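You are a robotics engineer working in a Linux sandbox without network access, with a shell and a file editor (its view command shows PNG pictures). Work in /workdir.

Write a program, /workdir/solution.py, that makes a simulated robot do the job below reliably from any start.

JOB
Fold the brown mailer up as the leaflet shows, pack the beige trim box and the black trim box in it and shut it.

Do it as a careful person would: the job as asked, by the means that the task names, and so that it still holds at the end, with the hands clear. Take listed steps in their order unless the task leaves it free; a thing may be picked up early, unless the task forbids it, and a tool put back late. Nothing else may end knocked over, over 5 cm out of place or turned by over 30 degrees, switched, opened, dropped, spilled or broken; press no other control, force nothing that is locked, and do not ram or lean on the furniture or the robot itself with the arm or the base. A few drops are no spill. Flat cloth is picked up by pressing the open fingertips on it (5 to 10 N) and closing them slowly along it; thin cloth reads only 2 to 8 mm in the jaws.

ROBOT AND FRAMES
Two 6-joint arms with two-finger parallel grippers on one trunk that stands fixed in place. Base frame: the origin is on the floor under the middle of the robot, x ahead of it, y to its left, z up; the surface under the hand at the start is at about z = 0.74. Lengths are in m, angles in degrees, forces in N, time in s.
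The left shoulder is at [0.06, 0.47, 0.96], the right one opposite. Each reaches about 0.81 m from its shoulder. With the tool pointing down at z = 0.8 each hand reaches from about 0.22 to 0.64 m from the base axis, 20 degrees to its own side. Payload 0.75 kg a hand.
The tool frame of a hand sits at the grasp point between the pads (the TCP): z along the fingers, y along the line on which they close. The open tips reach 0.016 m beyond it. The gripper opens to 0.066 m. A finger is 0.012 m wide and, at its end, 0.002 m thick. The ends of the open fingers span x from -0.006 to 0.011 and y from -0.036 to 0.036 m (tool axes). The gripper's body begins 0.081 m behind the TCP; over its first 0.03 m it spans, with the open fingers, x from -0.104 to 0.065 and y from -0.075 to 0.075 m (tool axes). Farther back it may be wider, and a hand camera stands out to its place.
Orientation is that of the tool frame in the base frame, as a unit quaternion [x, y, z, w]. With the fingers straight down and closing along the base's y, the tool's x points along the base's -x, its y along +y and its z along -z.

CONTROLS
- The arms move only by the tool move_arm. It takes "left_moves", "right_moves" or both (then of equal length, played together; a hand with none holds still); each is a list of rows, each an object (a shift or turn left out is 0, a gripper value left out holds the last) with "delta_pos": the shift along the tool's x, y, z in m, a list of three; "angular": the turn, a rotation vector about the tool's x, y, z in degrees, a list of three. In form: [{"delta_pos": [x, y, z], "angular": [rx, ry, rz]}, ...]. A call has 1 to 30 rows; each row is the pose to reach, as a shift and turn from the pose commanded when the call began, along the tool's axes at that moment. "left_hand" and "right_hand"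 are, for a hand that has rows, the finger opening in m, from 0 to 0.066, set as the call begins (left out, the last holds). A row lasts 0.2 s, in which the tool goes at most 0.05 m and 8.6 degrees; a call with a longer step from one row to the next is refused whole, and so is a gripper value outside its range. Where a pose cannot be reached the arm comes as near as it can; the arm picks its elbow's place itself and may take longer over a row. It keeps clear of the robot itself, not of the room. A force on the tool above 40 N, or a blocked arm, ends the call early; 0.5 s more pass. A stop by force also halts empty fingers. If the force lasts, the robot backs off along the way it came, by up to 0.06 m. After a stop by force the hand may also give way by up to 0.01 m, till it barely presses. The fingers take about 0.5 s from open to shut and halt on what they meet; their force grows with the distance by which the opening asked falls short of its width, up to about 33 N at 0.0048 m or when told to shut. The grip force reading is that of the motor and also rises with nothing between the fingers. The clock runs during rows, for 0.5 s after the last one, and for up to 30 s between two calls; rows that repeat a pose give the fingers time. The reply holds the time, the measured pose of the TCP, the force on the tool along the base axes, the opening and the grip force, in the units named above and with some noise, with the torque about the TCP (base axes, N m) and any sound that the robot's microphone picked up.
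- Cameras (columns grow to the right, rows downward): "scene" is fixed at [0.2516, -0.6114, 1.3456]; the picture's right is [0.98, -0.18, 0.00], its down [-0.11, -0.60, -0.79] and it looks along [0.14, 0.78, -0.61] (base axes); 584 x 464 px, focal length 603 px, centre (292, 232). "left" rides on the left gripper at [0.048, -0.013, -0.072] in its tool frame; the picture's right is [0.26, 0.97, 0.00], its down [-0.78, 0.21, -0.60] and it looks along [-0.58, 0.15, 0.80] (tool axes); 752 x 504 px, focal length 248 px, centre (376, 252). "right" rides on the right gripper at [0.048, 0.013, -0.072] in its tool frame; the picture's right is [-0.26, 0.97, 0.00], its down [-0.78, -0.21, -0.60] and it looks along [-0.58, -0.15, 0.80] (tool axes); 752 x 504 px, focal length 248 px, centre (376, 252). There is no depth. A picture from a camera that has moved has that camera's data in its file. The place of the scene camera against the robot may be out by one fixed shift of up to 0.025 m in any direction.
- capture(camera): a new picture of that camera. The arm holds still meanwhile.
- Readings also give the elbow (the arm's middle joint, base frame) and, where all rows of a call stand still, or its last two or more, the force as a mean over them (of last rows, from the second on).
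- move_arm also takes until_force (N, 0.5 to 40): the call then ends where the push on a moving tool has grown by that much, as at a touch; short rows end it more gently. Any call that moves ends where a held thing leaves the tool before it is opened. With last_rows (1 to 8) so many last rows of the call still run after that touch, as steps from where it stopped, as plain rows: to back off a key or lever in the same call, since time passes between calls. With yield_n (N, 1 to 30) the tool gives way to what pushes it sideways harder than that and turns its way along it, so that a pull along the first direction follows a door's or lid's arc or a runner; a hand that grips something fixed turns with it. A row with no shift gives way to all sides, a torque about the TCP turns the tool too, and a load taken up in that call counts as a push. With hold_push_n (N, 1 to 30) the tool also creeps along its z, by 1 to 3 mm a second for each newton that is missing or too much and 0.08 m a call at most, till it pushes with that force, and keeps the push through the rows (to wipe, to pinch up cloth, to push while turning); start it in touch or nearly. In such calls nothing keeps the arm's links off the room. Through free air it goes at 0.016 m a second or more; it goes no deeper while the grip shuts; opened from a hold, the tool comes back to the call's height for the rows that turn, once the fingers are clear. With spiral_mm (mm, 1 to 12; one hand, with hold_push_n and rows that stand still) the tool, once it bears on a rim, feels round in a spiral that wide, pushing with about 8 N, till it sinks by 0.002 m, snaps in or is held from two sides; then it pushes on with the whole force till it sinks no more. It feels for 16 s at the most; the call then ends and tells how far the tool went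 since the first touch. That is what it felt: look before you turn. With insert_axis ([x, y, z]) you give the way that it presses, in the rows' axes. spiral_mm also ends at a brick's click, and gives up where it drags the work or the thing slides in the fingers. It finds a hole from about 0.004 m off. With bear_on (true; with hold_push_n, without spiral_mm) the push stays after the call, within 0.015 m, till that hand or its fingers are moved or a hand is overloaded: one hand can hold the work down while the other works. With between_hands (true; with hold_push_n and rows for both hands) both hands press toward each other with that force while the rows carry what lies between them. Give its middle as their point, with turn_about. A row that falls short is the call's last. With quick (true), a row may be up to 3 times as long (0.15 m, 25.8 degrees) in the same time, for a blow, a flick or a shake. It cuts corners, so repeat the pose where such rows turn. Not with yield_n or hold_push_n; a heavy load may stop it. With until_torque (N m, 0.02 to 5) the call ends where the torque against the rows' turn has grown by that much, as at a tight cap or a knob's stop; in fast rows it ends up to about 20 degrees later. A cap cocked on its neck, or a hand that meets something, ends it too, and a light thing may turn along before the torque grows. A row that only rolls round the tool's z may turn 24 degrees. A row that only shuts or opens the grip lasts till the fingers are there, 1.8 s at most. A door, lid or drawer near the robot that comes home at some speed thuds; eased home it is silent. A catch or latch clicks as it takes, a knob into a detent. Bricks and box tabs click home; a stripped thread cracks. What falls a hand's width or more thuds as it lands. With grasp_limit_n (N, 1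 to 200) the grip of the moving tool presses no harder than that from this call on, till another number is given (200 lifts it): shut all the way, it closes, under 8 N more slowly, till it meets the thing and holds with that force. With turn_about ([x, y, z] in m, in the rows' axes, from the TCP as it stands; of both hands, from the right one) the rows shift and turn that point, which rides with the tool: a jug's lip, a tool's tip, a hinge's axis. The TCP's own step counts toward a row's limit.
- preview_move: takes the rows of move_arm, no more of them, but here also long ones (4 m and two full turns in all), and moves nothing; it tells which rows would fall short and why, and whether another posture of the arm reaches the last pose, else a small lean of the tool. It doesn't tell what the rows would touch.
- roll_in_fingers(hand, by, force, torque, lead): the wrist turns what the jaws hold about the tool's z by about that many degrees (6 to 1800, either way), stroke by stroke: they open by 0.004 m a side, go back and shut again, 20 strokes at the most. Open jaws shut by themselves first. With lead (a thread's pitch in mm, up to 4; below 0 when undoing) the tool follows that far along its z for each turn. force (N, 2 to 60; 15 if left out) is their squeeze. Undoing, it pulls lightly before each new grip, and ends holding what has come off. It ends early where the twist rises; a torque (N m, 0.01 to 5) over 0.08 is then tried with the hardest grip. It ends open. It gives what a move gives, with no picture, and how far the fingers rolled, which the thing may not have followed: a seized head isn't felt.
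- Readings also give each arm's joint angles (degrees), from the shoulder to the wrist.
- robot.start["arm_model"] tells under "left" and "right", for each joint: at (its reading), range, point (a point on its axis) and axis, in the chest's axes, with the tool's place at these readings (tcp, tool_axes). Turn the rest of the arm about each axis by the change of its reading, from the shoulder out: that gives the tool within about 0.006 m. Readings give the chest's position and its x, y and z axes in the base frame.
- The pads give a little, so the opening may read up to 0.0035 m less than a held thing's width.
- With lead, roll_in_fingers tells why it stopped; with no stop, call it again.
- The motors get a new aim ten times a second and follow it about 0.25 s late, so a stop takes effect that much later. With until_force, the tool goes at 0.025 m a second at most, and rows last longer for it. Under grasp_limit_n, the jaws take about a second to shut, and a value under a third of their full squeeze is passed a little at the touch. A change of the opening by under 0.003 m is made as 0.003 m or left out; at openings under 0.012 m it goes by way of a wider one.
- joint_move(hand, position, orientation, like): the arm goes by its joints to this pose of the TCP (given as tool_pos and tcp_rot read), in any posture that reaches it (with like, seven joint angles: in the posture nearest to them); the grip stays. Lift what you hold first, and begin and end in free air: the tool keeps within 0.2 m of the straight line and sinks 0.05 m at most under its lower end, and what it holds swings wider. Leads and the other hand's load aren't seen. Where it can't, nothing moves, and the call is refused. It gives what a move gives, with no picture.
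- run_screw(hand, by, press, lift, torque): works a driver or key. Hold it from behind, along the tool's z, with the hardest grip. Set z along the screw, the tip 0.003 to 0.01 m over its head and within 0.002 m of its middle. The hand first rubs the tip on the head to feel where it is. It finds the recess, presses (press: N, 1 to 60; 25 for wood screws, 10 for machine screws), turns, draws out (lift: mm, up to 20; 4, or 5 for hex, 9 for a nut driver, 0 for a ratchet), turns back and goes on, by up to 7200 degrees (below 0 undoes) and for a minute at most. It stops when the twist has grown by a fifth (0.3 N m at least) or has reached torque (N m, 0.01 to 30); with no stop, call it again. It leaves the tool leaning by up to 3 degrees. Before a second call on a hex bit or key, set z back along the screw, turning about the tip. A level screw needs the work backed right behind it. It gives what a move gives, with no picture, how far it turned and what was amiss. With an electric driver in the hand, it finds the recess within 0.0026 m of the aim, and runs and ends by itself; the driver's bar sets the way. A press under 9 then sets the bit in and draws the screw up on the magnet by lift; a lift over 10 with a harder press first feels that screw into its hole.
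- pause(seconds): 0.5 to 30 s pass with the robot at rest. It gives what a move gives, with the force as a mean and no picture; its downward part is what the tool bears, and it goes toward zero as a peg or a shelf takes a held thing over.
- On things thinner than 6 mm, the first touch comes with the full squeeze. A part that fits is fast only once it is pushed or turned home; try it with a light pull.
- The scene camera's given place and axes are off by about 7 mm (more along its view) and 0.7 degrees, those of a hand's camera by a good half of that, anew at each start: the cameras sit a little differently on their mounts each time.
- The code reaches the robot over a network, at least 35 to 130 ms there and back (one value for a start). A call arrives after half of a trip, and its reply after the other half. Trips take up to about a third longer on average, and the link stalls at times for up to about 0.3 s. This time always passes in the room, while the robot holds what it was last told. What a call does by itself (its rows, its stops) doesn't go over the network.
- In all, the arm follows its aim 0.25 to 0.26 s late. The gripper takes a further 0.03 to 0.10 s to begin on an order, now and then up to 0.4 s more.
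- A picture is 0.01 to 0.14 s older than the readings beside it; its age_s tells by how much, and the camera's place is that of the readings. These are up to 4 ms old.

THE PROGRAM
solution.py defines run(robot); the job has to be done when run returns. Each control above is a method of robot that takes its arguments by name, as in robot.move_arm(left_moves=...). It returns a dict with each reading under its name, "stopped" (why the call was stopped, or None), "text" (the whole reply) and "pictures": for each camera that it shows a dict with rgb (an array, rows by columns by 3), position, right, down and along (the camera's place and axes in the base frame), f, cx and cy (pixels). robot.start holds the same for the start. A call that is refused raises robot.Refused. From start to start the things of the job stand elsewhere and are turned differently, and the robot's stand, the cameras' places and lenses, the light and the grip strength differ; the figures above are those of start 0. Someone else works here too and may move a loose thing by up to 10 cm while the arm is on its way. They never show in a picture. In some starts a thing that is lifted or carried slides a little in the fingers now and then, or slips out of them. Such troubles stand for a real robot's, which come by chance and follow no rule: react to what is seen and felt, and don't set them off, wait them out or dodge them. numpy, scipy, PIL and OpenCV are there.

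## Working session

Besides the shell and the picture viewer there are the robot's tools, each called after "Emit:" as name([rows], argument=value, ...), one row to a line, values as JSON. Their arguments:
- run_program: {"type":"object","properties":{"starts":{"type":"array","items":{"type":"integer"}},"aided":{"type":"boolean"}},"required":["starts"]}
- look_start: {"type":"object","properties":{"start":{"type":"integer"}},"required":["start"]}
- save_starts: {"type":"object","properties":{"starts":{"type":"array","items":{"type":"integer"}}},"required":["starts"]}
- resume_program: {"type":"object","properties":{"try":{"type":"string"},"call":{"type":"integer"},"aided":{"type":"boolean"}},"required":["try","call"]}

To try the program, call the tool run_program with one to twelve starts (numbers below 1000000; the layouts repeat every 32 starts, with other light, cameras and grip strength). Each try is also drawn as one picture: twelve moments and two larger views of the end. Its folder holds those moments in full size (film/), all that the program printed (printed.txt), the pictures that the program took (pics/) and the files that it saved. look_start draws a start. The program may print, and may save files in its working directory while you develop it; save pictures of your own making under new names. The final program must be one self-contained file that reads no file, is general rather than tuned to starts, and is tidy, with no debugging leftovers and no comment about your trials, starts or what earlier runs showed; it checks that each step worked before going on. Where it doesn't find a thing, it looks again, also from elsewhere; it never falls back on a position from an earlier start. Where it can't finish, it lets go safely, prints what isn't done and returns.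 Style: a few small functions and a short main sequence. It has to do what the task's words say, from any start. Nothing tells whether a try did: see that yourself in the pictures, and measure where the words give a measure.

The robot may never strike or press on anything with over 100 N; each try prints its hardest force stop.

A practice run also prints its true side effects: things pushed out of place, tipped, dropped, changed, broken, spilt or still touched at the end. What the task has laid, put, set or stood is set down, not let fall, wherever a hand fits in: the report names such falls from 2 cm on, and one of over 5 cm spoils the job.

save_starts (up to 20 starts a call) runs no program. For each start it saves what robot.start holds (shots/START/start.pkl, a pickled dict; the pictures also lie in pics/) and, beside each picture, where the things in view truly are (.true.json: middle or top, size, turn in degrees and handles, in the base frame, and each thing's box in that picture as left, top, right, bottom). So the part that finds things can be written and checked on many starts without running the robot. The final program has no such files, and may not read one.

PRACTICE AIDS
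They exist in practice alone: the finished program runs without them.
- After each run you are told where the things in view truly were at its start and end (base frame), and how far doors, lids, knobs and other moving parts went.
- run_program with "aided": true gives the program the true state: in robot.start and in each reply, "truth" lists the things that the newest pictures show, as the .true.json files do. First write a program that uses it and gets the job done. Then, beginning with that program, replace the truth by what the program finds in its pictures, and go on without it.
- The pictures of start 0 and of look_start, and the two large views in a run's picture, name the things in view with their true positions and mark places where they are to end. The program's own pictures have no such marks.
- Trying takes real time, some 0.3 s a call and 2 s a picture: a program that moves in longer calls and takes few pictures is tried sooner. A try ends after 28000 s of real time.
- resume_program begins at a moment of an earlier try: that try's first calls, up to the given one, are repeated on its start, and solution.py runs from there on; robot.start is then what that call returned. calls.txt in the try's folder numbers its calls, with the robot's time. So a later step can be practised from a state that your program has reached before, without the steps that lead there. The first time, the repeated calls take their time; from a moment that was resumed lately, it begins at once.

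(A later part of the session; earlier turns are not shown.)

Emit:
run_program(starts=[402,404,405,407,408,409,412,413,415,416,420,450])

```text
start 402: the program ran to its end; ended at 1472 s after 726 calls; force stops 0; side effects: none; picture: runs/125_start402/film.png
truly, at the start (base frame, m): brown mailer middle [0.35, 0.003, 0.741], turned -99.0 degrees; trim box middle [0.355, -0.294, 0.75], turned -82.0 degrees; brown mailer inside top [0.354, 0.003, 0.743], turned -99.0 degrees; trim box middle [0.471, -0.305, 0.75], turned 148.0 degrees; brown mailer front wall middle [0.265, 0.017, 0.741], turned to 0.0 degrees (shut 90.0, open 0.0); medium strap bundle middle [0.69, -0.58, 0.978], turned 2.0 degrees; brown mailer left front ear middle [0.283, 0.124, 0.741], turned to -0.0 degrees (shut 90.0, open 0.0); brown mailer left outer wall middle [0.368, 0.122, 0.741], turned to -0.0 degrees (shut 90.0, open 0.0); brown mailer right front ear middle [0.25, -0.091, 0.741], turned to -0.0 degrees (shut 90.0, open 0.0); brown mailer right inner wall middle [0.32, -0.183, 0.741], turned to 0.0 degrees (shut 90.0, open 0.0); brown mailer left wall top middle [0.373, 0.156, 0.741], turned to 0.0 degrees (shut 90.0, open 0.0); brown mailer back wall middle [0.434, -0.01, 0.741], turned to -0.0 degrees (shut 90.0, open 0.0); brown mailer right outer wall middle [0.331, -0.115, 0.741], turned to -0.0 degrees (shut 90.0, open 0.0); brown mailer right lid wing middle [0.502, -0.122, 0.741], turned to 0.0 degrees (shut 90.0, open 0.0); brown mailer right back ear middle [0.416, -0.117, 0.741], turned to 0.0 degrees (shut 90.0, open 0.0); brown mailer right wall top middle [0.326, -0.15, 0.741], turned to 0.0 degrees (shut 90.0, open 0.0)
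truly, at the end (base frame, m): brown mailer right wall top middle [0.38, -0.044, 0.805], turned to 88.8 degrees (shut 90.0, open 0.0); brown mailer left wall top middle [0.38, 0.127, 0.805], turned to 90.1 degrees (shut 90.0, open 0.0); brown mailer right outer wall middle [0.38, -0.047, 0.773], turned to 89.6 degrees (shut 90.0, open 0.0); brown mailer left outer wall middle [0.38, 0.13, 0.773], turned to 89.6 degrees (shut 90.0, open 0.0); brown mailer right lid wing middle [0.381, -0.033, 0.779], turned to 95.6 degrees (shut 90.0, open 0.0); brown mailer right inner wall middle [0.38, -0.04, 0.774], turned to 90.6 degrees (shut 90.0, open 0.0); brown mailer left lid wing middle [0.381, 0.117, 0.779], turned to 94.2 degrees (shut 90.0, open 0.0); brown mailer left inner wall middle [0.38, 0.123, 0.774], turned to 89.3 degrees (shut 90.0, open 0.0); leather swatch middle [0.323, 0.44, 0.758], turned -90.0 degrees; brown mailer lid middle [0.38, 0.042, 0.802], turned to 91.3 degrees (shut 90.0, open 0.0); brown mailer front wall middle [0.326, 0.042, 0.773], turned to 89.3 degrees (shut 90.0, open 0.0); brown mailer tuck flap middle [0.329, 0.042, 0.772], turned to 88.3 degrees (shut 90.0, open 0.0); leather swatch middle [0.401, 0.44, 0.758], turned -90.0 degrees; brown mailer back wall middle [0.433, 0.042, 0.773], turned to 91.1 degrees (shut 90.0, open 0.0); swatch rest middle [0.44, 0.44, 0.748], turned -90.0 degrees; leather swatch middle [0.479, 0.44, 0.758], turned -90.0 degrees
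truly, parts that move: brown mailer front wall turns from 90 (shut) to 0 (open) degrees: 0 at the start, 0 to 139.8 on the way, 89.3 at the end; brown mailer left front ear turns from 90 (shut) to 0 (open) degrees: -0 at the start, -12.1 to 165.1 on the way, 89.5 at the end; brown mailer left outer wall turns from 90 (shut) to 0 (open) degrees: -0 at the start, -0 to 90.6 on the way, 89.6 at the end; brown mailer right front ear turns from 90 (shut) to 0 (open) degrees: -0 at the start, -10.1 to 165 on the way, 89.5 at the end; brown mailer right inner wall turns from 90 (shut) to 0 (open) degrees: 0 at the start, 0 to 107.9 on the way, 90.6 at the end; brown mailer left wall top turns from 90 (shut) to 0 (open) degrees: 0 at the start, -0.2 to 99 on the way, 90.1 at the end; brown mailer back wall turns from 90 (shut) to 0 (open) degrees: -0 at the start, -0 to 153.9 on the way, 91.1 at the end; brown mailer right outer wall turns from 90 (shut) to 0 (open) degrees: -0 at the start, -0.1 to 90.6 on the way, 89.6 at the end
The mailer is shut.

start 404: the program ran to its end; ended at 1505 s after 727 calls; force stops 0; side effects: none; picture: runs/125_start404/film.png
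truly, at the start (base frame, m): brown mailer middle [0.275, 0.054, 0.741], turned -91.0 degrees; trim box middle [0.49, -0.169, 0.75], turned -123.0 degrees; brown mailer inside top [0.279, 0.054, 0.743], turned -91.0 degrees; trim box middle [0.482, -0.305, 0.75], turned 89.0 degrees; brown mailer back wall middle [0.361, 0.052, 0.741], turned to -0.0 degrees (shut 90.0, open 0.0); brown mailer left back ear middle [0.362, 0.161, 0.741], turned to 0.0 degrees (shut 90.0, open 0.0); brown mailer lid middle [0.445, 0.05, 0.741], turned to -0.0 degrees (shut 90.0, open 0.0); brown mailer left outer wall middle [0.279, 0.174, 0.741], turned to -0.0 degrees (shut 90.0, open 0.0); brown mailer left lid wing middle [0.448, 0.15, 0.741], turned to 0.0 degrees (shut 90.0, open 0.0); brown mailer right back ear middle [0.357, -0.057, 0.741], turned to 0.0 degrees (shut 90.0, open 0.0); brown mailer left wall top middle [0.279, 0.209, 0.741], turned to 0.0 degrees (shut 90.0, open 0.0); brown mailer right lid wing middle [0.442, -0.05, 0.741], turned to 0.0 degrees (shut 90.0, open 0.0); brown mailer front wall middle [0.19, 0.057, 0.741], turned to 0.0 degrees (shut 90.0, open 0.0); brown mailer right outer wall middle [0.272, -0.066, 0.741], turned to -0.0 degrees (shut 90.0, open 0.0); brown mailer tuck flap middle [0.525, 0.048, 0.741], turned to -0.0 degrees (shut 90.0, open 0.0); brown mailer left front ear middle [0.194, 0.165, 0.741], turned to -0.0 degrees (shut 90.0, open 0.0)
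truly, at the end (base frame, m): brown mailer right wall top middle [0.384, -0.052, 0.805], turned to 89.8 degrees (shut 90.0, open 0.0); brown mailer left wall top middle [0.39, 0.118, 0.805], turned to 89.9 degrees (shut 90.0, open 0.0); brown mailer right outer wall middle [0.383, -0.056, 0.773], turned to 89.6 degrees (shut 90.0, open 0.0); brown mailer right lid wing middle [0.385, -0.041, 0.779], turned to 98.3 degrees (shut 90.0, open 0.0); brown mailer right inner wall middle [0.384, -0.048, 0.774], turned to 89.5 degrees (shut 90.0, open 0.0); brown mailer left outer wall middle [0.391, 0.121, 0.773], turned to 89.6 degrees (shut 90.0, open 0.0); brown mailer left lid wing middle [0.391, 0.108, 0.779], turned to 95.1 degrees (shut 90.0, open 0.0); brown mailer left inner wall middle [0.39, 0.114, 0.774], turned to 89.4 degrees (shut 90.0, open 0.0); brown mailer lid middle [0.387, 0.033, 0.802], turned to 91.3 degrees (shut 90.0, open 0.0); brown mailer front wall middle [0.333, 0.035, 0.773], turned to 89.2 degrees (shut 90.0, open 0.0); brown mailer back wall middle [0.44, 0.031, 0.773], turned to 91.1 degrees (shut 90.0, open 0.0); leather swatch middle [0.301, 0.49, 0.758], turned -90.0 degrees; leather swatch middle [0.379, 0.49, 0.758], turned -90.0 degrees; swatch rest middle [0.34, 0.49, 0.748], turned -90.0 degrees; leather swatch middle [0.223, 0.49, 0.758], turned -90.0 degrees; leather swatch middle [0.457, 0.49, 0.758], turned -90.0 degrees
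truly, parts that move: brown mailer back wall turns from 90 (shut) to 0 (open) degrees: -0 at the start, -0 to 147.1 on the way, 91.1 at the end; brown mailer left back ear turns from 90 (shut) to 0 (open) degrees: 0 at the start, -25.9 to 163.9 on the way, 89.5 at the end; brown mailer lid turns from 90 (shut) to 0 (open) degrees: -0 at the start, -9.2 to 91.3 on the way, 91.3 at the end; brown mailer left outer wall turns from 90 (shut) to 0 (open) degrees: -0 at the start, -0 to 90.6 on the way, 89.6 at the end; brown mailer left lid wing turns from 90 (shut) to 0 (open) degrees: 0 at the start, 0 to 169.1 on the way, 95.1 at the end; brown mailer right back ear turns from 90 (shut) to 0 (open) degrees: 0 at the start, -25.3 to 161.8 on the way, 89.5 at the end; brown mailer left wall top turns from 90 (shut) to 0 (open) degrees: 0 at the start, -0.3 to 99 on the way, 89.9 at the end; brown mailer right lid wing turns from 90 (shut) to 0 (open) degrees: 0 at the start, 0 to 169.2 on the way, 98.3 at the end
The mailer is shut.

start 405: the program ran to its end; ended at 1554 s after 845 calls; force stops 0; side effects: none; picture: runs/125_start405/film.png
truly, at the start (base frame, m): brown mailer middle [0.328, 0.049, 0.741], turned -63.0 degrees; trim box middle [0.407, -0.302, 0.75], turned -152.0 degrees; brown mailer inside top [0.332, 0.051, 0.743], turned -63.0 degrees; trim box middle [0.58, -0.131, 0.75], turned -148.0 degrees; brown mailer back wall middle [0.405, 0.088, 0.741], turned to -0.0 degrees (shut 90.0, open 0.0); brown mailer left back ear middle [0.354, 0.184, 0.741], turned to 0.0 degrees (shut 90.0, open 0.0); brown mailer left lid wing middle [0.434, 0.215, 0.741], turned to 0.0 degrees (shut 90.0, open 0.0); brown mailer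 lid middle [0.479, 0.126, 0.741], turned to -0.0 degrees (shut 90.0, open 0.0); brown mailer left outer wall middle [0.274, 0.156, 0.741], turned to -0.0 degrees (shut 90.0, open 0.0); brown mailer left wall top middle [0.258, 0.187, 0.741], turned to 0.0 degrees (shut 90.0, open 0.0); brown mailer tuck flap middle [0.551, 0.163, 0.741], turned to -0.0 degrees (shut 90.0, open 0.0); brown mailer right back ear middle [0.453, -0.009, 0.741], turned to 0.0 degrees (shut 90.0, open 0.0); brown mailer left inner wall middle [0.242, 0.217, 0.741], turned to 0.0 degrees (shut 90.0, open 0.0); brown mailer right lid wing middle [0.525, 0.037, 0.741], turned to 0.0 degrees (shut 90.0, open 0.0); brown mailer right inner wall middle [0.415, -0.119, 0.741], turned to 0.0 degrees (shut 90.0, open 0.0); brown mailer front wall middle [0.253, 0.01, 0.741], turned to 0.0 degrees (shut 90.0, open 0.0)
truly, at the end (base frame, m): brown mailer middle [0.342, 0.063, 0.741], turned -88.0 degrees; trim box middle [0.407, -0.302, 0.75], turned -152.0 degrees; brown mailer inside top [0.346, 0.063, 0.743], turned -88.0 degrees; trim box middle [0.292, -0.331, 0.75], turned 93.0 degrees; brown mailer left lid wing middle [0.408, 0.166, 0.856], turned to 1.2 degrees (shut 90.0, open 0.0); brown mailer right lid wing middle [0.416, -0.035, 0.856], turned to 0.0 degrees (shut 90.0, open 0.0); brown mailer right wall top middle [0.346, -0.022, 0.805], turned to 77.6 degrees (shut 90.0, open 0.0); brown mailer left inner wall middle [0.335, 0.251, 0.75], turned to 14.8 degrees (shut 90.0, open 0.0); brown mailer left front ear middle [0.308, 0.144, 0.772], turned to 96.2 degrees (shut 90.0, open 0.0); brown mailer left wall top middle [0.336, 0.217, 0.742], turned to 0.5 degrees (shut 90.0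, open 0.0); brown mailer right outer wall middle [0.346, -0.026, 0.773], turned to 89.7 degrees (shut 90.0, open 0.0); brown mailer right inner wall middle [0.346, -0.019, 0.775], turned to 101.6 degrees (shut 90.0, open 0.0); brown mailer tuck flap middle [0.423, 0.066, 0.935], turned to 0.4 degrees (shut 90.0, open 0.0); brown mailer left back ear middle [0.374, 0.147, 0.774], turned to 94.6 degrees (shut 90.0, open 0.0); brown mailer left outer wall middle [0.338, 0.183, 0.742], turned to 0.1 degrees (shut 90.0, open 0.0); brown mailer right back ear middle [0.38, -0.021, 0.774], turned to 89.5 degrees (shut 90.0, open 0.0)
truly, parts that move: brown mailer back wall turns from 90 (shut) to 0 (open) degrees: -0 at the start, -0 to 146.4 on the way, 82.6 at the end; brown mailer left back ear turns from 90 (shut) to 0 (open) degrees: 0 at the start, -24 to 164.8 on the way, 94.6 at the end; brown mailer left lid wing turns from 90 (shut) to 0 (open) degrees: 0 at the start, 0 to 1.9 on the way, 1.2 at the end; brown mailer lid turns from 90 (shut) to 0 (open) degrees: -0 at the start, -4.7 to 9.3 on the way, -0.6 at the end; brown mailer left outer wall turns from 90 (shut) to 0 (open) degrees: -0 at the start, -0 to 0.7 on the way, 0.1 at the end; brown mailer left wall top turns from 90 (shut) to 0 (open) degrees: 0 at the start, -0.2 to 0.8 on the way, 0.5 at the end; brown mailer tuck flap turns from 90 (shut) to 0 (open) degrees: -0 at the start, -0 to 0.4 on the way, 0.4 at the end; brown mailer right back ear turns from 90 (shut) to 0 (open) degrees: 0 at the start, -23.3 to 162.3 on the way, 89.5 at the end
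Stopped: the mailer's right tabs would not fold. Not done: roll the side walls in, pack the trim boxes, shut the lid.

start 407: the program ran to its end; ended at 1522 s after 774 calls; force stops 0; side effects: none; picture: runs/125_start407/film.png
truly, at the start (base frame, m): brown mailer middle [0.341, 0.138, 0.741], turned -81.0 degrees; trim box middle [0.403, -0.116, 0.75], turned -160.0 degrees; brown mailer inside top [0.345, 0.138, 0.743], turned -81.0 degrees; trim box middle [0.586, -0.19, 0.75], turned 122.0 degrees; brown mailer left back ear middle [0.407, 0.258, 0.741], turned to 0.0 degrees (shut 90.0, open 0.0); brown mailer back wall middle [0.425, 0.151, 0.741], turned to -0.0 degrees (shut 90.0, open 0.0); brown mailer left outer wall middle [0.322, 0.256, 0.741], turned to -0.0 degrees (shut 90.0, open 0.0); brown mailer left lid wing middle [0.493, 0.263, 0.741], turned to 0.0 degrees (shut 90.0, open 0.0); brown mailer lid middle [0.508, 0.164, 0.741], turned to -0.0 degrees (shut 90.0, open 0.0); brown mailer left wall top middle [0.317, 0.29, 0.741], turned to 0.0 degrees (shut 90.0, open 0.0); brown mailer left inner wall middle [0.311, 0.324, 0.741], turned to 0.0 degrees (shut 90.0, open 0.0); brown mailer left front ear middle [0.241, 0.232, 0.741], turned to -0.0 degrees (shut 90.0, open 0.0); brown mailer front wall middle [0.256, 0.124, 0.741], turned to -0.0 degrees (shut 90.0, open 0.0); brown mailer right back ear middle [0.441, 0.043, 0.741], turned to 0.0 degrees (shut 90.0, open 0.0); brown mailer right lid wing middle [0.524, 0.065, 0.741], turned to 0.0 degrees (shut 90.0, open 0.0); brown mailer tuck flap middle [0.587, 0.176, 0.741], turned to -0.0 degrees (shut 90.0, open 0.0)
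truly, at the end (base frame, m): brown mailer right wall top middle [0.376, -0.055, 0.804], turned to 93.1 degrees (shut 90.0, open 0.0); brown mailer left wall top middle [0.392, 0.115, 0.804], turned to 90.8 degrees (shut 90.0, open 0.0); brown mailer right outer wall middle [0.376, -0.058, 0.773], turned to 89.6 degrees (shut 90.0, open 0.0); brown mailer right lid wing middle [0.378, -0.044, 0.779], turned to 97.9 degrees (shut 90.0, open 0.0); brown mailer right inner wall middle [0.376, -0.051, 0.773], turned to 86.2 degrees (shut 90.0, open 0.0); brown mailer left outer wall middle [0.392, 0.118, 0.773], turned to 89.6 degrees (shut 90.0, open 0.0); brown mailer left lid wing middle [0.392, 0.104, 0.779], turned to 95.2 degrees (shut 90.0, open 0.0); brown mailer left inner wall middle [0.391, 0.111, 0.773], turned to 88.6 degrees (shut 90.0, open 0.0); brown mailer lid middle [0.384, 0.03, 0.802], turned to 91.3 degrees (shut 90.0, open 0.0); brown mailer front wall middle [0.33, 0.035, 0.773], turned to 89.3 degrees (shut 90.0, open 0.0); brown mailer back wall middle [0.437, 0.025, 0.773], turned to 91.1 degrees (shut 90.0, open 0.0); leather swatch middle [0.323, 0.54, 0.758], turned -90.0 degrees; leather swatch middle [0.401, 0.54, 0.758], turned -90.0 degrees; swatch rest middle [0.44, 0.54, 0.748], turned -90.0 degrees; leather swatch middle [0.479, 0.54, 0.758], turned -90.0 degrees; leather swatch middle [0.557, 0.54, 0.758], turned -90.0 degrees
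truly, parts that move: brown mailer left back ear turns from 90 (shut) to 0 (open) degrees: 0 at the start, -22.8 to 165.6 on the way, 89.5 at the end; brown mailer back wall turns from 90 (shut) to 0 (open) degrees: -0 at the start, -0 to 145.9 on the way, 91.1 at the end; brown mailer left outer wall turns from 90 (shut) to 0 (open) degrees: -0 at the start, -0.1 to 90.6 on the way, 89.6 at the end; brown mailer left lid wing turns from 90 (shut) to 0 (open) degrees: 0 at the start, -0.2 to 168.2 on the way, 95.2 at the end; brown mailer lid turns from 90 (shut) to 0 (open) degrees: -0 at the start, -8.5 to 91.3 on the way, 91.3 at the end; brown mailer left wall top turns from 90 (shut) to 0 (open) degrees: 0 at the start, -0.1 to 98.2 on the way, 90.8 at the end; brown mailer left inner wall turns from 90 (shut) to 0 (open) degrees: 0 at the start, 0 to 110.5 on the way, 88.6 at the end; brown mailer left front ear turns from 90 (shut) to 0 (open) degrees: -0 at the start, -17.9 to 166.1 on the way, 89.5 at the end
The mailer is shut.

start 408: the program ran to its end; ended at 1821 s after 959 calls; force stops 0; side effects: none; picture: runs/125_start408/film.png
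truly, at the start (base frame, m): brown mailer middle [0.327, 0.186, 0.741], turned -81.0 degrees; trim box middle [0.351, -0.183, 0.75], turned -160.0 degrees; brown mailer inside top [0.331, 0.187, 0.743], turned -81.0 degrees; trim box middle [0.54, 0.015, 0.75], turned 161.0 degrees; brown mailer back wall middle [0.411, 0.2, 0.741], turned to -0.0 degrees (shut 90.0, open 0.0); brown mailer right inner wall middle [0.356, -0.001, 0.741], turned to 0.0 degrees (shut 90.0, open 0.0); brown mailer left back ear middle [0.393, 0.307, 0.741], turned to 0.0 degrees (shut 90.0, open 0.0); brown mailer left outer wall middle [0.308, 0.305, 0.741], turned to -0.0 degrees (shut 90.0, open 0.0); brown mailer front wall middle [0.243, 0.173, 0.741], turned to 0.0 degrees (shut 90.0, open 0.0); brown mailer right wall top middle [0.351, 0.033, 0.741], turned to 0.0 degrees (shut 90.0, open 0.0); brown mailer left wall top middle [0.303, 0.339, 0.741], turned to 0.0 degrees (shut 90.0, open 0.0); brown mailer lid middle [0.494, 0.213, 0.741], turned to -0.0 degrees (shut 90.0, open 0.0); brown mailer left front ear middle [0.227, 0.28, 0.741], turned to -0.0 degrees (shut 90.0, open 0.0); brown mailer right back ear middle [0.427, 0.092, 0.741], turned to 0.0 degrees (shut 90.0, open 0.0); brown mailer left lid wing middle [0.479, 0.312, 0.741], turned to 0.0 degrees (shut 90.0, open 0.0); brown mailer right outer wall middle [0.346, 0.068, 0.741], turned to -0.0 degrees (shut 90.0, open 0.0)
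truly, at the end (base frame, m): brown mailer right wall top middle [0.363, 0.001, 0.805], turned to 90.3 degrees (shut 90.0, open 0.0); brown mailer left wall top middle [0.369, 0.171, 0.804], turned to 90.4 degrees (shut 90.0, open 0.0); brown mailer right outer wall middle [0.363, -0.002, 0.773], turned to 89.6 degrees (shut 90.0, open 0.0); brown mailer right lid wing middle [0.364, 0.011, 0.779], turned to 94.7 degrees (shut 90.0, open 0.0); brown mailer left outer wall middle [0.37, 0.175, 0.773], turned to 89.6 degrees (shut 90.0, open 0.0); brown mailer right inner wall middle [0.363, 0.005, 0.774], turned to 89.0 degrees (shut 90.0, open 0.0); brown mailer left lid wing middle [0.37, 0.161, 0.779], turned to 95.7 degrees (shut 90.0, open 0.0); brown mailer left inner wall middle [0.369, 0.167, 0.773], turned to 88.9 degrees (shut 90.0, open 0.0); brown mailer lid middle [0.366, 0.086, 0.802], turned to 91.3 degrees (shut 90.0, open 0.0); brown mailer front wall middle [0.312, 0.088, 0.773], turned to 89.2 degrees (shut 90.0, open 0.0); brown mailer tuck flap middle [0.315, 0.088, 0.772], turned to 88.3 degrees (shut 90.0, open 0.0); brown mailer back wall middle [0.419, 0.084, 0.773], turned to 91.1 degrees (shut 90.0, open 0.0); leather swatch middle [0.273, 0.59, 0.758], turned -90.0 degrees; leather swatch middle [0.351, 0.59, 0.758], turned -90.0 degrees; swatch rest middle [0.39, 0.59, 0.748], turned -90.0 degrees; leather swatch middle [0.429, 0.59, 0.758], turned -90.0 degrees
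truly, parts that move: brown mailer back wall turns from 90 (shut) to 0 (open) degrees: -0 at the start, -0 to 148.3 on the way, 91.1 at the end; brown mailer right inner wall turns from 90 (shut) to 0 (open) degrees: 0 at the start, 0 to 108 on the way, 89 at the end; brown mailer left back ear turns from 90 (shut) to 0 (open) degrees: 0 at the start, -28.3 to 170 on the way, 89.5 at the end; brown mailer left outer wall turns from 90 (shut) to 0 (open) degrees: -0 at the start, -0.1 to 90.7 on the way, 89.6 at the end; brown mailer front wall turns from 90 (shut) to 0 (open) degrees: 0 at the start, 0 to 143.6 on the way, 89.2 at the end; brown mailer right wall top turns from 90 (shut) to 0 (open) degrees: 0 at the start, -0.2 to 98.7 on the way, 90.3 at the end; brown mailer left wall top turns from 90 (shut) to 0 (open) degrees: 0 at the start, -0.3 to 99.1 on the way, 90.4 at the end; brown mailer lid turns from 90 (shut) to 0 (open) degrees: -0 at the start, -8.7 to 91.3 on the way, 91.3 at the end
set_aside: the box had to be drawn nearer first
lift_front: the right hand is held up
fold_two_ears: the right hand is held up
fold_two_ears: stopped in row 5 (right hand): the arm was blocked (forearm on something outside); the commanded pose is now the measured one
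fold_two_ears: stopped in row 3 (right hand): the arm was blocked (forearm on something outside); the commanded pose is now the measured one
The mailer is shut.

start 409: the program ran to its end; ended at 1654 s after 787 calls; force stops 0; side effects: none; picture: runs/125_start409/film.png
truly, at the start (base frame, m): brown mailer middle [0.309, 0.178, 0.741], turned -60.0 degrees; trim box middle [0.505, -0.064, 0.75], turned -11.0 degrees; brown mailer inside top [0.312, 0.18, 0.743], turned -60.0 degrees; trim box middle [0.612, -0.094, 0.75], turned 131.0 degrees; brown mailer lid middle [0.456, 0.262, 0.741], turned to -0.0 degrees (shut 90.0, open 0.0); brown mailer left lid wing middle [0.406, 0.349, 0.741], turned to 0.0 degrees (shut 90.0, open 0.0); brown mailer back wall middle [0.383, 0.22, 0.741], turned to -0.0 degrees (shut 90.0, open 0.0); brown mailer tuck flap middle [0.525, 0.302, 0.741], turned to -0.0 degrees (shut 90.0, open 0.0); brown mailer left back ear middle [0.328, 0.314, 0.741], turned to 0.0 degrees (shut 90.0, open 0.0); medium strap bundle middle [0.64, -0.54, 0.978], turned -2.0 degrees; brown mailer right lid wing middle [0.506, 0.175, 0.741], turned to 0.0 degrees (shut 90.0, open 0.0); brown mailer right back ear middle [0.436, 0.125, 0.741], turned to 0.0 degrees (shut 90.0, open 0.0); brown mailer left outer wall middle [0.249, 0.282, 0.741], turned to -0.0 degrees (shut 90.0, open 0.0); brown mailer left wall top middle [0.232, 0.312, 0.741], turned to 0.0 degrees (shut 90.0, open 0.0); brown mailer right outer wall middle [0.368, 0.074, 0.741], turned to -0.0 degrees (shut 90.0, open 0.0); brown mailer left inner wall middle [0.215, 0.342, 0.741], turned to 0.0 degrees (shut 90.0, open 0.0)
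truly, at the end (base frame, m): brown mailer right wall top middle [0.362, -0.001, 0.804], turned to 92.0 degrees (shut 90.0, open 0.0); brown mailer left wall top middle [0.367, 0.17, 0.805], turned to 87.8 degrees (shut 90.0, open 0.0); brown mailer right outer wall middle [0.362, -0.004, 0.773], turned to 89.6 degrees (shut 90.0, open 0.0); brown mailer left outer wall middle [0.367, 0.173, 0.773], turned to 89.6 degrees (shut 90.0, open 0.0); brown mailer right lid wing middle [0.364, 0.01, 0.779], turned to 95.3 degrees (shut 90.0, open 0.0); brown mailer left lid wing middle [0.368, 0.159, 0.779], turned to 97.1 degrees (shut 90.0, open 0.0); brown mailer right inner wall middle [0.362, 0.003, 0.773], turned to 87.4 degrees (shut 90.0, open 0.0); brown mailer left inner wall middle [0.367, 0.166, 0.774], turned to 91.6 degrees (shut 90.0, open 0.0); brown mailer lid middle [0.365, 0.085, 0.802], turned to 91.5 degrees (shut 90.0, open 0.0); brown mailer front wall middle [0.31, 0.086, 0.773], turned to 89.4 degrees (shut 90.0, open 0.0); brown mailer tuck flap middle [0.313, 0.086, 0.772], turned to 88.1 degrees (shut 90.0, open 0.0); brown mailer back wall middle [0.418, 0.083, 0.773], turned to 91.0 degrees (shut 90.0, open 0.0); leather swatch middle [0.273, 0.59, 0.758], turned -90.0 degrees; leather swatch middle [0.351, 0.59, 0.758], turned -90.0 degrees; swatch rest middle [0.39, 0.59, 0.748], turned -90.0 degrees; leather swatch middle [0.429, 0.59, 0.758], turned -90.0 degrees
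truly, parts that move: brown mailer lid turns from 90 (shut) to 0 (open) degrees: -0 at the start, -9.3 to 91.5 on the way, 91.5 at the end; brown mailer left lid wing turns from 90 (shut) to 0 (open) degrees: 0 at the start, -0.3 to 168.2 on the way, 97.1 at the end; brown mailer back wall turns from 90 (shut) to 0 (open) degrees: -0 at the start, -0 to 146.5 on the way, 91 at the end; brown mailer tuck flap turns from 90 (shut) to 0 (open) degrees: -0 at the start, -1 to 115.7 on the way, 88.1 at the end; brown mailer left back ear turns from 90 (shut) to 0 (open) degrees: 0 at the start, -24.4 to 166.6 on the way, 89.5 at the end; brown mailer right lid wing turns from 90 (shut) to 0 (open) degrees: 0 at the start, 0 to 167.9 on the way, 95.3 at the end; brown mailer right back ear turns from 90 (shut) to 0 (open) degrees: 0 at the start, -23.6 to 168.9 on the way, 89.5 at the end; brown mailer left outer wall turns from 90 (shut) to 0 (open) degrees: -0 at the start, -0.1 to 90.7 on the way, 89.6 at the end
set_aside: the box had to be drawn nearer first
The mailer is shut.

start 412: the program ran to its end; ended at 1630 s after 788 calls; force stops 0; side effects: none; picture: runs/125_start412/film.png
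truly, at the start (base frame, m): brown mailer middle [0.398, 0.156, 0.741], turned -76.0 degrees; trim box middle [0.375, -0.126, 0.75], turned 148.0 degrees; brown mailer inside top [0.402, 0.156, 0.743], turned -76.0 degrees; trim box middle [0.488, -0.164, 0.75], turned -48.0 degrees; brown mailer front wall middle [0.315, 0.135, 0.741], turned to 0.0 degrees (shut 90.0, open 0.0); brown mailer right front ear middle [0.342, 0.03, 0.741], turned to -0.0 degrees (shut 90.0, open 0.0); brown mailer left front ear middle [0.29, 0.241, 0.741], turned to -0.0 degrees (shut 90.0, open 0.0); brown mailer right outer wall middle [0.427, 0.039, 0.741], turned to -0.0 degrees (shut 90.0, open 0.0); brown mailer left outer wall middle [0.369, 0.272, 0.741], turned to -0.0 degrees (shut 90.0, open 0.0); brown mailer back wall middle [0.481, 0.176, 0.741], turned to -0.0 degrees (shut 90.0, open 0.0); brown mailer right wall top middle [0.435, 0.005, 0.741], turned to 0.0 degrees (shut 90.0, open 0.0); brown mailer right inner wall middle [0.443, -0.028, 0.741], turned to 0.0 degrees (shut 90.0, open 0.0); brown mailer left wall top middle [0.361, 0.306, 0.741], turned to 0.0 degrees (shut 90.0, open 0.0); brown mailer right back ear middle [0.506, 0.07, 0.741], turned to 0.0 degrees (shut 90.0, open 0.0); brown mailer left back ear middle [0.454, 0.281, 0.741], turned to 0.0 degrees (shut 90.0, open 0.0); brown mailer left inner wall middle [0.353, 0.339, 0.741], turned to 0.0 degrees (shut 90.0, open 0.0)
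truly, at the end (base frame, m): brown mailer right wall top middle [0.359, 0.0, 0.805], turned to 90.2 degrees (shut 90.0, open 0.0); brown mailer left wall top middle [0.364, 0.17, 0.805], turned to 90.2 degrees (shut 90.0, open 0.0); brown mailer right outer wall middle [0.358, -0.003, 0.773], turned to 89.6 degrees (shut 90.0, open 0.0); brown mailer right lid wing middle [0.36, 0.01, 0.779], turned to 95.4 degrees (shut 90.0, open 0.0); brown mailer left outer wall middle [0.364, 0.174, 0.773], turned to 89.6 degrees (shut 90.0, open 0.0); brown mailer right inner wall middle [0.359, 0.004, 0.774], turned to 89.2 degrees (shut 90.0, open 0.0); brown mailer left lid wing middle [0.365, 0.16, 0.779], turned to 95.3 degrees (shut 90.0, open 0.0); brown mailer left inner wall middle [0.364, 0.166, 0.774], turned to 89.1 degrees (shut 90.0, open 0.0); brown mailer lid middle [0.362, 0.085, 0.802], turned to 91.3 degrees (shut 90.0, open 0.0); brown mailer front wall middle [0.307, 0.087, 0.773], turned to 89.3 degrees (shut 90.0, open 0.0); brown mailer back wall middle [0.415, 0.083, 0.773], turned to 91.1 degrees (shut 90.0, open 0.0); leather swatch middle [0.323, 0.59, 0.758], turned -90.0 degrees; swatch rest middle [0.44, 0.59, 0.748], turned -90.0 degrees
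truly, parts that move: brown mailer front wall turns from 90 (shut) to 0 (open) degrees: 0 at the start, -0.1 to 142 on the way, 89.3 at the end; brown mailer right front ear turns from 90 (shut) to 0 (open) degrees: -0 at the start, -14.7 to 164.3 on the way, 89.5 at the end; brown mailer left front ear turns from 90 (shut) to 0 (open) degrees: -0 at the start, -17 to 165.3 on the way, 89.5 at the end; brown mailer right outer wall turns from 90 (shut) to 0 (open) degrees: -0 at the start, -0.1 to 91 on the way, 89.6 at the end; brown mailer left outer wall turns from 90 (shut) to 0 (open) degrees: -0 at the start, -0 to 90.6 on the way, 89.6 at the end; brown mailer back wall turns from 90 (shut) to 0 (open) degrees: -0 at the start, -0 to 148.2 on the way, 91.1 at the end; brown mailer right wall top turns from 90 (shut) to 0 (open) degrees: 0 at the start, -0.1 to 96.5 on the way, 90.2 at the end; brown mailer right inner wall turns from 90 (shut) to 0 (open) degrees: 0 at the start, 0 to 109.4 on the way, 89.2 at the end
The mailer is shut.

start 413: the program ran to its end; ended at 1701 s after 852 calls; force stops 0; side effects: none; picture: runs/125_start413/film.png
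truly, at the start (base frame, m): brown mailer middle [0.276, 0.192, 0.741], turned -100.0 degrees; trim box middle [0.524, 0.013, 0.75], turned 52.0 degrees; brown mailer inside top [0.28, 0.191, 0.743], turned -100.0 degrees; trim box middle [0.479, -0.135, 0.75], turned 50.0 degrees; medium strap bundle middle [0.59, -0.49, 0.978], turned -2.0 degrees; brown mailer back wall middle [0.36, 0.177, 0.741], turned to -0.0 degrees (shut 90.0, open 0.0); brown mailer front wall middle [0.192, 0.207, 0.741], turned to 0.0 degrees (shut 90.0, open 0.0); medium strap bundle middle [0.59, -0.38, 0.978], turned 2.0 degrees; brown mailer right outer wall middle [0.255, 0.074, 0.741], turned to -0.0 degrees (shut 90.0, open 0.0); brown mailer right back ear middle [0.34, 0.07, 0.741], turned to 0.0 degrees (shut 90.0, open 0.0); brown mailer left outer wall middle [0.296, 0.31, 0.741], turned to -0.0 degrees (shut 90.0, open 0.0); brown mailer left back ear middle [0.377, 0.285, 0.741], turned to 0.0 degrees (shut 90.0, open 0.0); brown mailer lid middle [0.443, 0.163, 0.741], turned to -0.0 degrees (shut 90.0, open 0.0); brown mailer right front ear middle [0.174, 0.099, 0.741], turned to -0.0 degrees (shut 90.0, open 0.0); brown mailer right wall top middle [0.249, 0.04, 0.741], turned to 0.0 degrees (shut 90.0, open 0.0); brown mailer left front ear middle [0.212, 0.314, 0.741], turned to -0.0 degrees (shut 90.0, open 0.0)
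truly, at the end (base frame, m): brown mailer right wall top middle [0.365, 0.051, 0.804], turned to 90.8 degrees (shut 90.0, open 0.0); brown mailer left wall top middle [0.375, 0.221, 0.804], turned to 90.5 degrees (shut 90.0, open 0.0); brown mailer right outer wall middle [0.365, 0.047, 0.773], turned to 89.6 degrees (shut 90.0, open 0.0); brown mailer right lid wing middle [0.367, 0.061, 0.779], turned to 95.0 degrees (shut 90.0, open 0.0); brown mailer right inner wall middle [0.366, 0.054, 0.773], turned to 88.5 degrees (shut 90.0, open 0.0); brown mailer left outer wall middle [0.375, 0.224, 0.773], turned to 89.6 degrees (shut 90.0, open 0.0); brown mailer left lid wing middle [0.375, 0.21, 0.779], turned to 95.3 degrees (shut 90.0, open 0.0); brown mailer left inner wall middle [0.375, 0.217, 0.773], turned to 88.9 degrees (shut 90.0, open 0.0); brown mailer lid middle [0.37, 0.136, 0.802], turned to 91.4 degrees (shut 90.0, open 0.0); brown mailer front wall middle [0.316, 0.139, 0.773], turned to 89.3 degrees (shut 90.0, open 0.0); brown mailer tuck flap middle [0.319, 0.138, 0.772], turned to 88.2 degrees (shut 90.0, open 0.0); brown mailer back wall middle [0.423, 0.133, 0.773], turned to 91.1 degrees (shut 90.0, open 0.0); leather swatch middle [0.301, 0.64, 0.758], turned -90.0 degrees; leather swatch middle [0.223, 0.64, 0.758], turned -90.0 degrees; leather swatch middle [0.379, 0.64, 0.758], turned -90.0 degrees; swatch rest middle [0.34, 0.64, 0.748], turned -90.0 degrees
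truly, parts that move: brown mailer back wall turns from 90 (shut) to 0 (open) degrees: -0 at the start, -0 to 146.4 on the way, 91.1 at the end; brown mailer front wall turns from 90 (shut) to 0 (open) degrees: 0 at the start, 0 to 142.4 on the way, 89.3 at the end; brown mailer right outer wall turns from 90 (shut) to 0 (open) degrees: -0 at the start, -0.1 to 91 on the way, 89.6 at the end; brown mailer right back ear turns from 90 (shut) to 0 (open) degrees: 0 at the start, -23.5 to 161.7 on the way, 89.5 at the end; brown mailer left outer wall turns from 90 (shut) to 0 (open) degrees: -0 at the start, -0.1 to 90.6 on the way, 89.6 at the end; brown mailer left back ear turns from 90 (shut) to 0 (open) degrees: 0 at the start, -24.2 to 166.8 on the way, 89.5 at the end; brown mailer lid turns from 90 (shut) to 0 (open) degrees: -0 at the start, -9 to 91.4 on the way, 91.4 at the end; brown mailer right front ear turns from 90 (shut) to 0 (open) degrees: -0 at the start, -16.4 to 164.3 on the way, 89.5 at the end
set_aside: the box had to be drawn nearer first
pack_box: stopped in row 4 (right hand): the held thing left the tool; the commanded pose is now the measured one
The mailer is shut.

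start 415: the program ran to its end; ended at 1551 s after 776 calls; force stops 0; side effects: none; picture: runs/125_start415/film.png
truly, at the start (base frame, m): brown mailer middle [0.356, 0.139, 0.741], turned -114.0 degrees; trim box middle [0.287, -0.219, 0.75], turned -157.0 degrees; brown mailer inside top [0.36, 0.137, 0.743], turned -114.0 degrees; trim box middle [0.451, -0.151, 0.75], turned -96.0 degrees; brown mailer left outer wall middle [0.405, 0.249, 0.741], turned to -0.0 degrees (shut 90.0, open 0.0); brown mailer left wall top middle [0.419, 0.281, 0.741], turned to 0.0 degrees (shut 90.0, open 0.0); brown mailer left back ear middle [0.477, 0.204, 0.741], turned to 0.0 degrees (shut 90.0, open 0.0); brown mailer left inner wall middle [0.433, 0.312, 0.741], turned to 0.0 degrees (shut 90.0, open 0.0); brown mailer left front ear middle [0.324, 0.273, 0.741], turned to -0.0 degrees (shut 90.0, open 0.0); brown mailer back wall middle [0.434, 0.104, 0.741], turned to -0.0 degrees (shut 90.0, open 0.0); brown mailer front wall middle [0.278, 0.174, 0.741], turned to 0.0 degrees (shut 90.0, open 0.0); brown mailer left lid wing middle [0.552, 0.161, 0.741], turned to 0.0 degrees (shut 90.0, open 0.0); brown mailer lid middle [0.511, 0.07, 0.741], turned to -0.0 degrees (shut 90.0, open 0.0); brown mailer right inner wall middle [0.279, -0.034, 0.741], turned to 0.0 degrees (shut 90.0, open 0.0); brown mailer right wall top middle [0.293, -0.002, 0.741], turned to 0.0 degrees (shut 90.0, open 0.0); brown mailer right back ear middle [0.389, 0.005, 0.741], turned to 0.0 degrees (shut 90.0, open 0.0)
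truly, at the end (base frame, m): brown mailer right wall top middle [0.377, -0.052, 0.804], turned to 91.3 degrees (shut 90.0, open 0.0); brown mailer left wall top middle [0.39, 0.118, 0.805], turned to 90.1 degrees (shut 90.0, open 0.0); brown mailer right outer wall middle [0.377, -0.055, 0.773], turned to 89.6 degrees (shut 90.0, open 0.0); brown mailer right lid wing middle [0.379, -0.041, 0.779], turned to 97.1 degrees (shut 90.0, open 0.0); brown mailer right inner wall middle [0.377, -0.048, 0.773], turned to 88.1 degrees (shut 90.0, open 0.0); brown mailer left outer wall middle [0.391, 0.121, 0.773], turned to 89.6 degrees (shut 90.0, open 0.0); brown mailer left lid wing middle [0.39, 0.105, 0.78], turned to 101.0 degrees (shut 90.0, open 0.0); brown mailer left inner wall middle [0.39, 0.114, 0.774], turned to 89.3 degrees (shut 90.0, open 0.0); brown mailer lid middle [0.384, 0.033, 0.802], turned to 91.3 degrees (shut 90.0, open 0.0); brown mailer front wall middle [0.329, 0.037, 0.773], turned to 89.2 degrees (shut 90.0, open 0.0); brown mailer back wall middle [0.437, 0.029, 0.773], turned to 91.1 degrees (shut 90.0, open 0.0); leather swatch middle [0.301, 0.54, 0.758], turned -90.0 degrees; leather swatch middle [0.379, 0.54, 0.758], turned -90.0 degrees; leather swatch middle [0.223, 0.54, 0.758], turned -90.0 degrees; swatch rest middle [0.34, 0.54, 0.748], turned -90.0 degrees; leather swatch middle [0.457, 0.54, 0.758], turned -90.0 degrees
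truly, parts that move: brown mailer left outer wall turns from 90 (shut) to 0 (open) degrees: -0 at the start, -0.1 to 90.8 on the way, 89.6 at the end; brown mailer left wall top turns from 90 (shut) to 0 (open) degrees: 0 at the start, -0.3 to 99 on the way, 90.1 at the end; brown mailer left back ear turns from 90 (shut) to 0 (open) degrees: 0 at the start, -25.8 to 170.5 on the way, 89.5 at the end; brown mailer left inner wall turns from 90 (shut) to 0 (open) degrees: 0 at the start, 0 to 110.6 on the way, 89.3 at the end; brown mailer left front ear turns from 90 (shut) to 0 (open) degrees: -0 at the start, -16.1 to 164 on the way, 89.5 at the end; brown mailer back wall turns from 90 (shut) to 0 (open) degrees: -0 at the start, -0 to 147 on the way, 91.1 at the end; brown mailer front wall turns from 90 (shut) to 0 (open) degrees: 0 at the start, 0 to 141.6 on the way, 89.2 at the end; brown mailer left lid wing turns from 90 (shut) to 0 (open) degrees: 0 at the start, -0.3 to 171.1 on the way, 101 at the end
The mailer is shut.

start 416: the program ran to its end; ended at 1601 s after 819 calls; force stops 0; side effects: none; picture: runs/125_start416/film.png
truly, at the start (base frame, m): brown mailer middle [0.292, 0.108, 0.741], turned -54.0 degrees; trim box middle [0.363, -0.187, 0.75], turned 141.0 degrees; brown mailer inside top [0.296, 0.111, 0.743], turned -54.0 degrees; trim box middle [0.513, -0.157, 0.75], turned -22.0 degrees; brown mailer back wall middle [0.361, 0.159, 0.741], turned to -0.0 degrees (shut 90.0, open 0.0); brown mailer lid middle [0.429, 0.209, 0.741], turned to -0.0 degrees (shut 90.0, open 0.0); brown mailer left back ear middle [0.296, 0.246, 0.741], turned to 0.0 degrees (shut 90.0, open 0.0); brown mailer left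 lid wing middle [0.37, 0.289, 0.741], turned to 0.0 degrees (shut 90.0, open 0.0); brown mailer right front ear middle [0.289, -0.029, 0.741], turned to -0.0 degrees (shut 90.0, open 0.0); brown mailer right inner wall middle [0.404, -0.044, 0.741], turned to 0.0 degrees (shut 90.0, open 0.0); brown mailer right wall top middle [0.384, -0.017, 0.741], turned to 0.0 degrees (shut 90.0, open 0.0); brown mailer right back ear middle [0.425, 0.07, 0.741], turned to 0.0 degrees (shut 90.0, open 0.0); brown mailer right lid wing middle [0.488, 0.128, 0.741], turned to 0.0 degrees (shut 90.0, open 0.0); brown mailer tuck flap middle [0.493, 0.256, 0.741], turned to -0.0 degrees (shut 90.0, open 0.0); brown mailer left outer wall middle [0.221, 0.205, 0.741], turned to -0.0 degrees (shut 90.0, open 0.0); brown mailer right outer wall middle [0.363, 0.012, 0.741], turned to -0.0 degrees (shut 90.0, open 0.0)
truly, at the end (base frame, m): brown mailer right wall top middle [0.374, -0.048, 0.804], turned to 90.4 degrees (shut 90.0, open 0.0); brown mailer left wall top middle [0.375, 0.122, 0.804], turned to 90.5 degrees (shut 90.0, open 0.0); brown mailer right outer wall middle [0.374, -0.052, 0.773], turned to 89.6 degrees (shut 90.0, open 0.0); brown mailer right lid wing middle [0.375, -0.037, 0.779], turned to 98.1 degrees (shut 90.0, open 0.0); brown mailer right inner wall middle [0.374, -0.045, 0.773], turned to 88.9 degrees (shut 90.0, open 0.0); brown mailer left outer wall middle [0.375, 0.125, 0.773], turned to 89.6 degrees (shut 90.0, open 0.0); brown mailer left lid wing middle [0.376, 0.111, 0.779], turned to 96.0 degrees (shut 90.0, open 0.0); brown mailer left inner wall middle [0.375, 0.118, 0.773], turned to 88.9 degrees (shut 90.0, open 0.0); brown mailer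 lid middle [0.375, 0.037, 0.802], turned to 91.3 degrees (shut 90.0, open 0.0); brown mailer front wall middle [0.32, 0.037, 0.773], turned to 89.3 degrees (shut 90.0, open 0.0); brown mailer tuck flap middle [0.323, 0.037, 0.772], turned to 88.3 degrees (shut 90.0, open 0.0); brown mailer back wall middle [0.428, 0.036, 0.773], turned to 91.1 degrees (shut 90.0, open 0.0); leather swatch middle [0.301, 0.54, 0.758], turned -90.0 degrees; leather swatch middle [0.223, 0.54, 0.758], turned -90.0 degrees; leather swatch middle [0.379, 0.54, 0.758], turned -90.0 degrees; swatch rest middle [0.34, 0.54, 0.748], turned -90.0 degrees
truly, parts that move: brown mailer back wall turns from 90 (shut) to 0 (open) degrees: -0 at the start, -0 to 147.5 on the way, 91.1 at the end; brown mailer lid turns from 90 (shut) to 0 (open) degrees: -0 at the start, -6.6 to 91.3 on the way, 91.3 at the end; brown mailer left back ear turns from 90 (shut) to 0 (open) degrees: 0 at the start, -27.3 to 169.5 on the way, 89.5 at the end; brown mailer left lid wing turns from 90 (shut) to 0 (open) degrees: 0 at the start, 0 to 168.3 on the way, 96 at the end; brown mailer right front ear turns from 90 (shut) to 0 (open) degrees: -0 at the start, -14.6 to 164.3 on the way, 89.5 at the end; brown mailer right inner wall turns from 90 (shut) to 0 (open) degrees: 0 at the start, 0 to 108.7 on the way, 88.9 at the end; brown mailer right wall top turns from 90 (shut) to 0 (open) degrees: 0 at the start, -0.2 to 93.1 on the way, 90.4 at the end; brown mailer right back ear turns from 90 (shut) to 0 (open) degrees: 0 at the start, -26.7 to 164.2 on the way, 89.5 at the end
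pack_box: stopped in row 4 (right hand): the held thing left the tool; the commanded pose is now the measured one
The mailer is shut.

start 420: the program ran to its end; ended at 1525 s after 748 calls; force stops 0; side effects: none; picture: runs/125_start420/film.png
truly, at the start (base frame, m): brown mailer middle [0.288, 0.056, 0.741], turned -59.0 degrees; trim box middle [0.534, -0.176, 0.75], turned 15.0 degrees; brown mailer inside top [0.292, 0.058, 0.743], turned -59.0 degrees; trim box middle [0.293, -0.234, 0.75], turned 121.0 degrees; brown mailer back wall middle [0.362, 0.099, 0.741], turned to -0.0 degrees (shut 90.0, open 0.0); brown mailer left back ear middle [0.305, 0.192, 0.741], turned to 0.0 degrees (shut 90.0, open 0.0); brown mailer lid middle [0.434, 0.142, 0.741], turned to -0.0 degrees (shut 90.0, open 0.0); brown mailer left outer wall middle [0.227, 0.159, 0.741], turned to -0.0 degrees (shut 90.0, open 0.0); brown mailer left lid wing middle [0.383, 0.228, 0.741], turned to 0.0 degrees (shut 90.0, open 0.0); brown mailer right back ear middle [0.416, 0.005, 0.741], turned to 0.0 degrees (shut 90.0, open 0.0); brown mailer right inner wall middle [0.385, -0.107, 0.741], turned to 0.0 degrees (shut 90.0, open 0.0); brown mailer left wall top middle [0.209, 0.189, 0.741], turned to 0.0 degrees (shut 90.0, open 0.0); brown mailer front wall middle [0.215, 0.012, 0.741], turned to 0.0 degrees (shut 90.0, open 0.0); brown mailer right wall top middle [0.367, -0.078, 0.741], turned to 0.0 degrees (shut 90.0, open 0.0); brown mailer right outer wall middle [0.349, -0.048, 0.741], turned to -0.0 degrees (shut 90.0, open 0.0); brown mailer right lid wing middle [0.485, 0.056, 0.741], turned to 0.0 degrees (shut 90.0, open 0.0)
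truly, at the end (base frame, m): brown mailer right wall top middle [0.38, -0.047, 0.804], turned to 95.0 degrees (shut 90.0, open 0.0); brown mailer left wall top middle [0.378, 0.123, 0.804], turned to 90.6 degrees (shut 90.0, open 0.0); brown mailer right outer wall middle [0.38, -0.051, 0.773], turned to 89.6 degrees (shut 90.0, open 0.0); brown mailer right lid wing middle [0.381, -0.036, 0.779], turned to 96.6 degrees (shut 90.0, open 0.0); brown mailer right inner wall middle [0.38, -0.044, 0.773], turned to 85.4 degrees (shut 90.0, open 0.0); brown mailer left outer wall middle [0.378, 0.126, 0.773], turned to 89.6 degrees (shut 90.0, open 0.0); brown mailer left inner wall middle [0.378, 0.119, 0.773], turned to 88.7 degrees (shut 90.0, open 0.0); brown mailer left lid wing middle [0.38, 0.11, 0.78], turned to 102.3 degrees (shut 90.0, open 0.0); brown mailer lid middle [0.379, 0.038, 0.802], turned to 91.3 degrees (shut 90.0, open 0.0); brown mailer front wall middle [0.325, 0.038, 0.773], turned to 89.2 degrees (shut 90.0, open 0.0); brown mailer back wall middle [0.432, 0.038, 0.773], turned to 91.1 degrees (shut 90.0, open 0.0); leather swatch middle [0.301, 0.54, 0.758], turned -90.0 degrees; leather swatch middle [0.223, 0.54, 0.758], turned -90.0 degrees; leather swatch middle [0.379, 0.54, 0.758], turned -90.0 degrees; swatch rest middle [0.34, 0.54, 0.748], turned -90.0 degrees; leather swatch middle [0.457, 0.54, 0.758], turned -90.0 degrees
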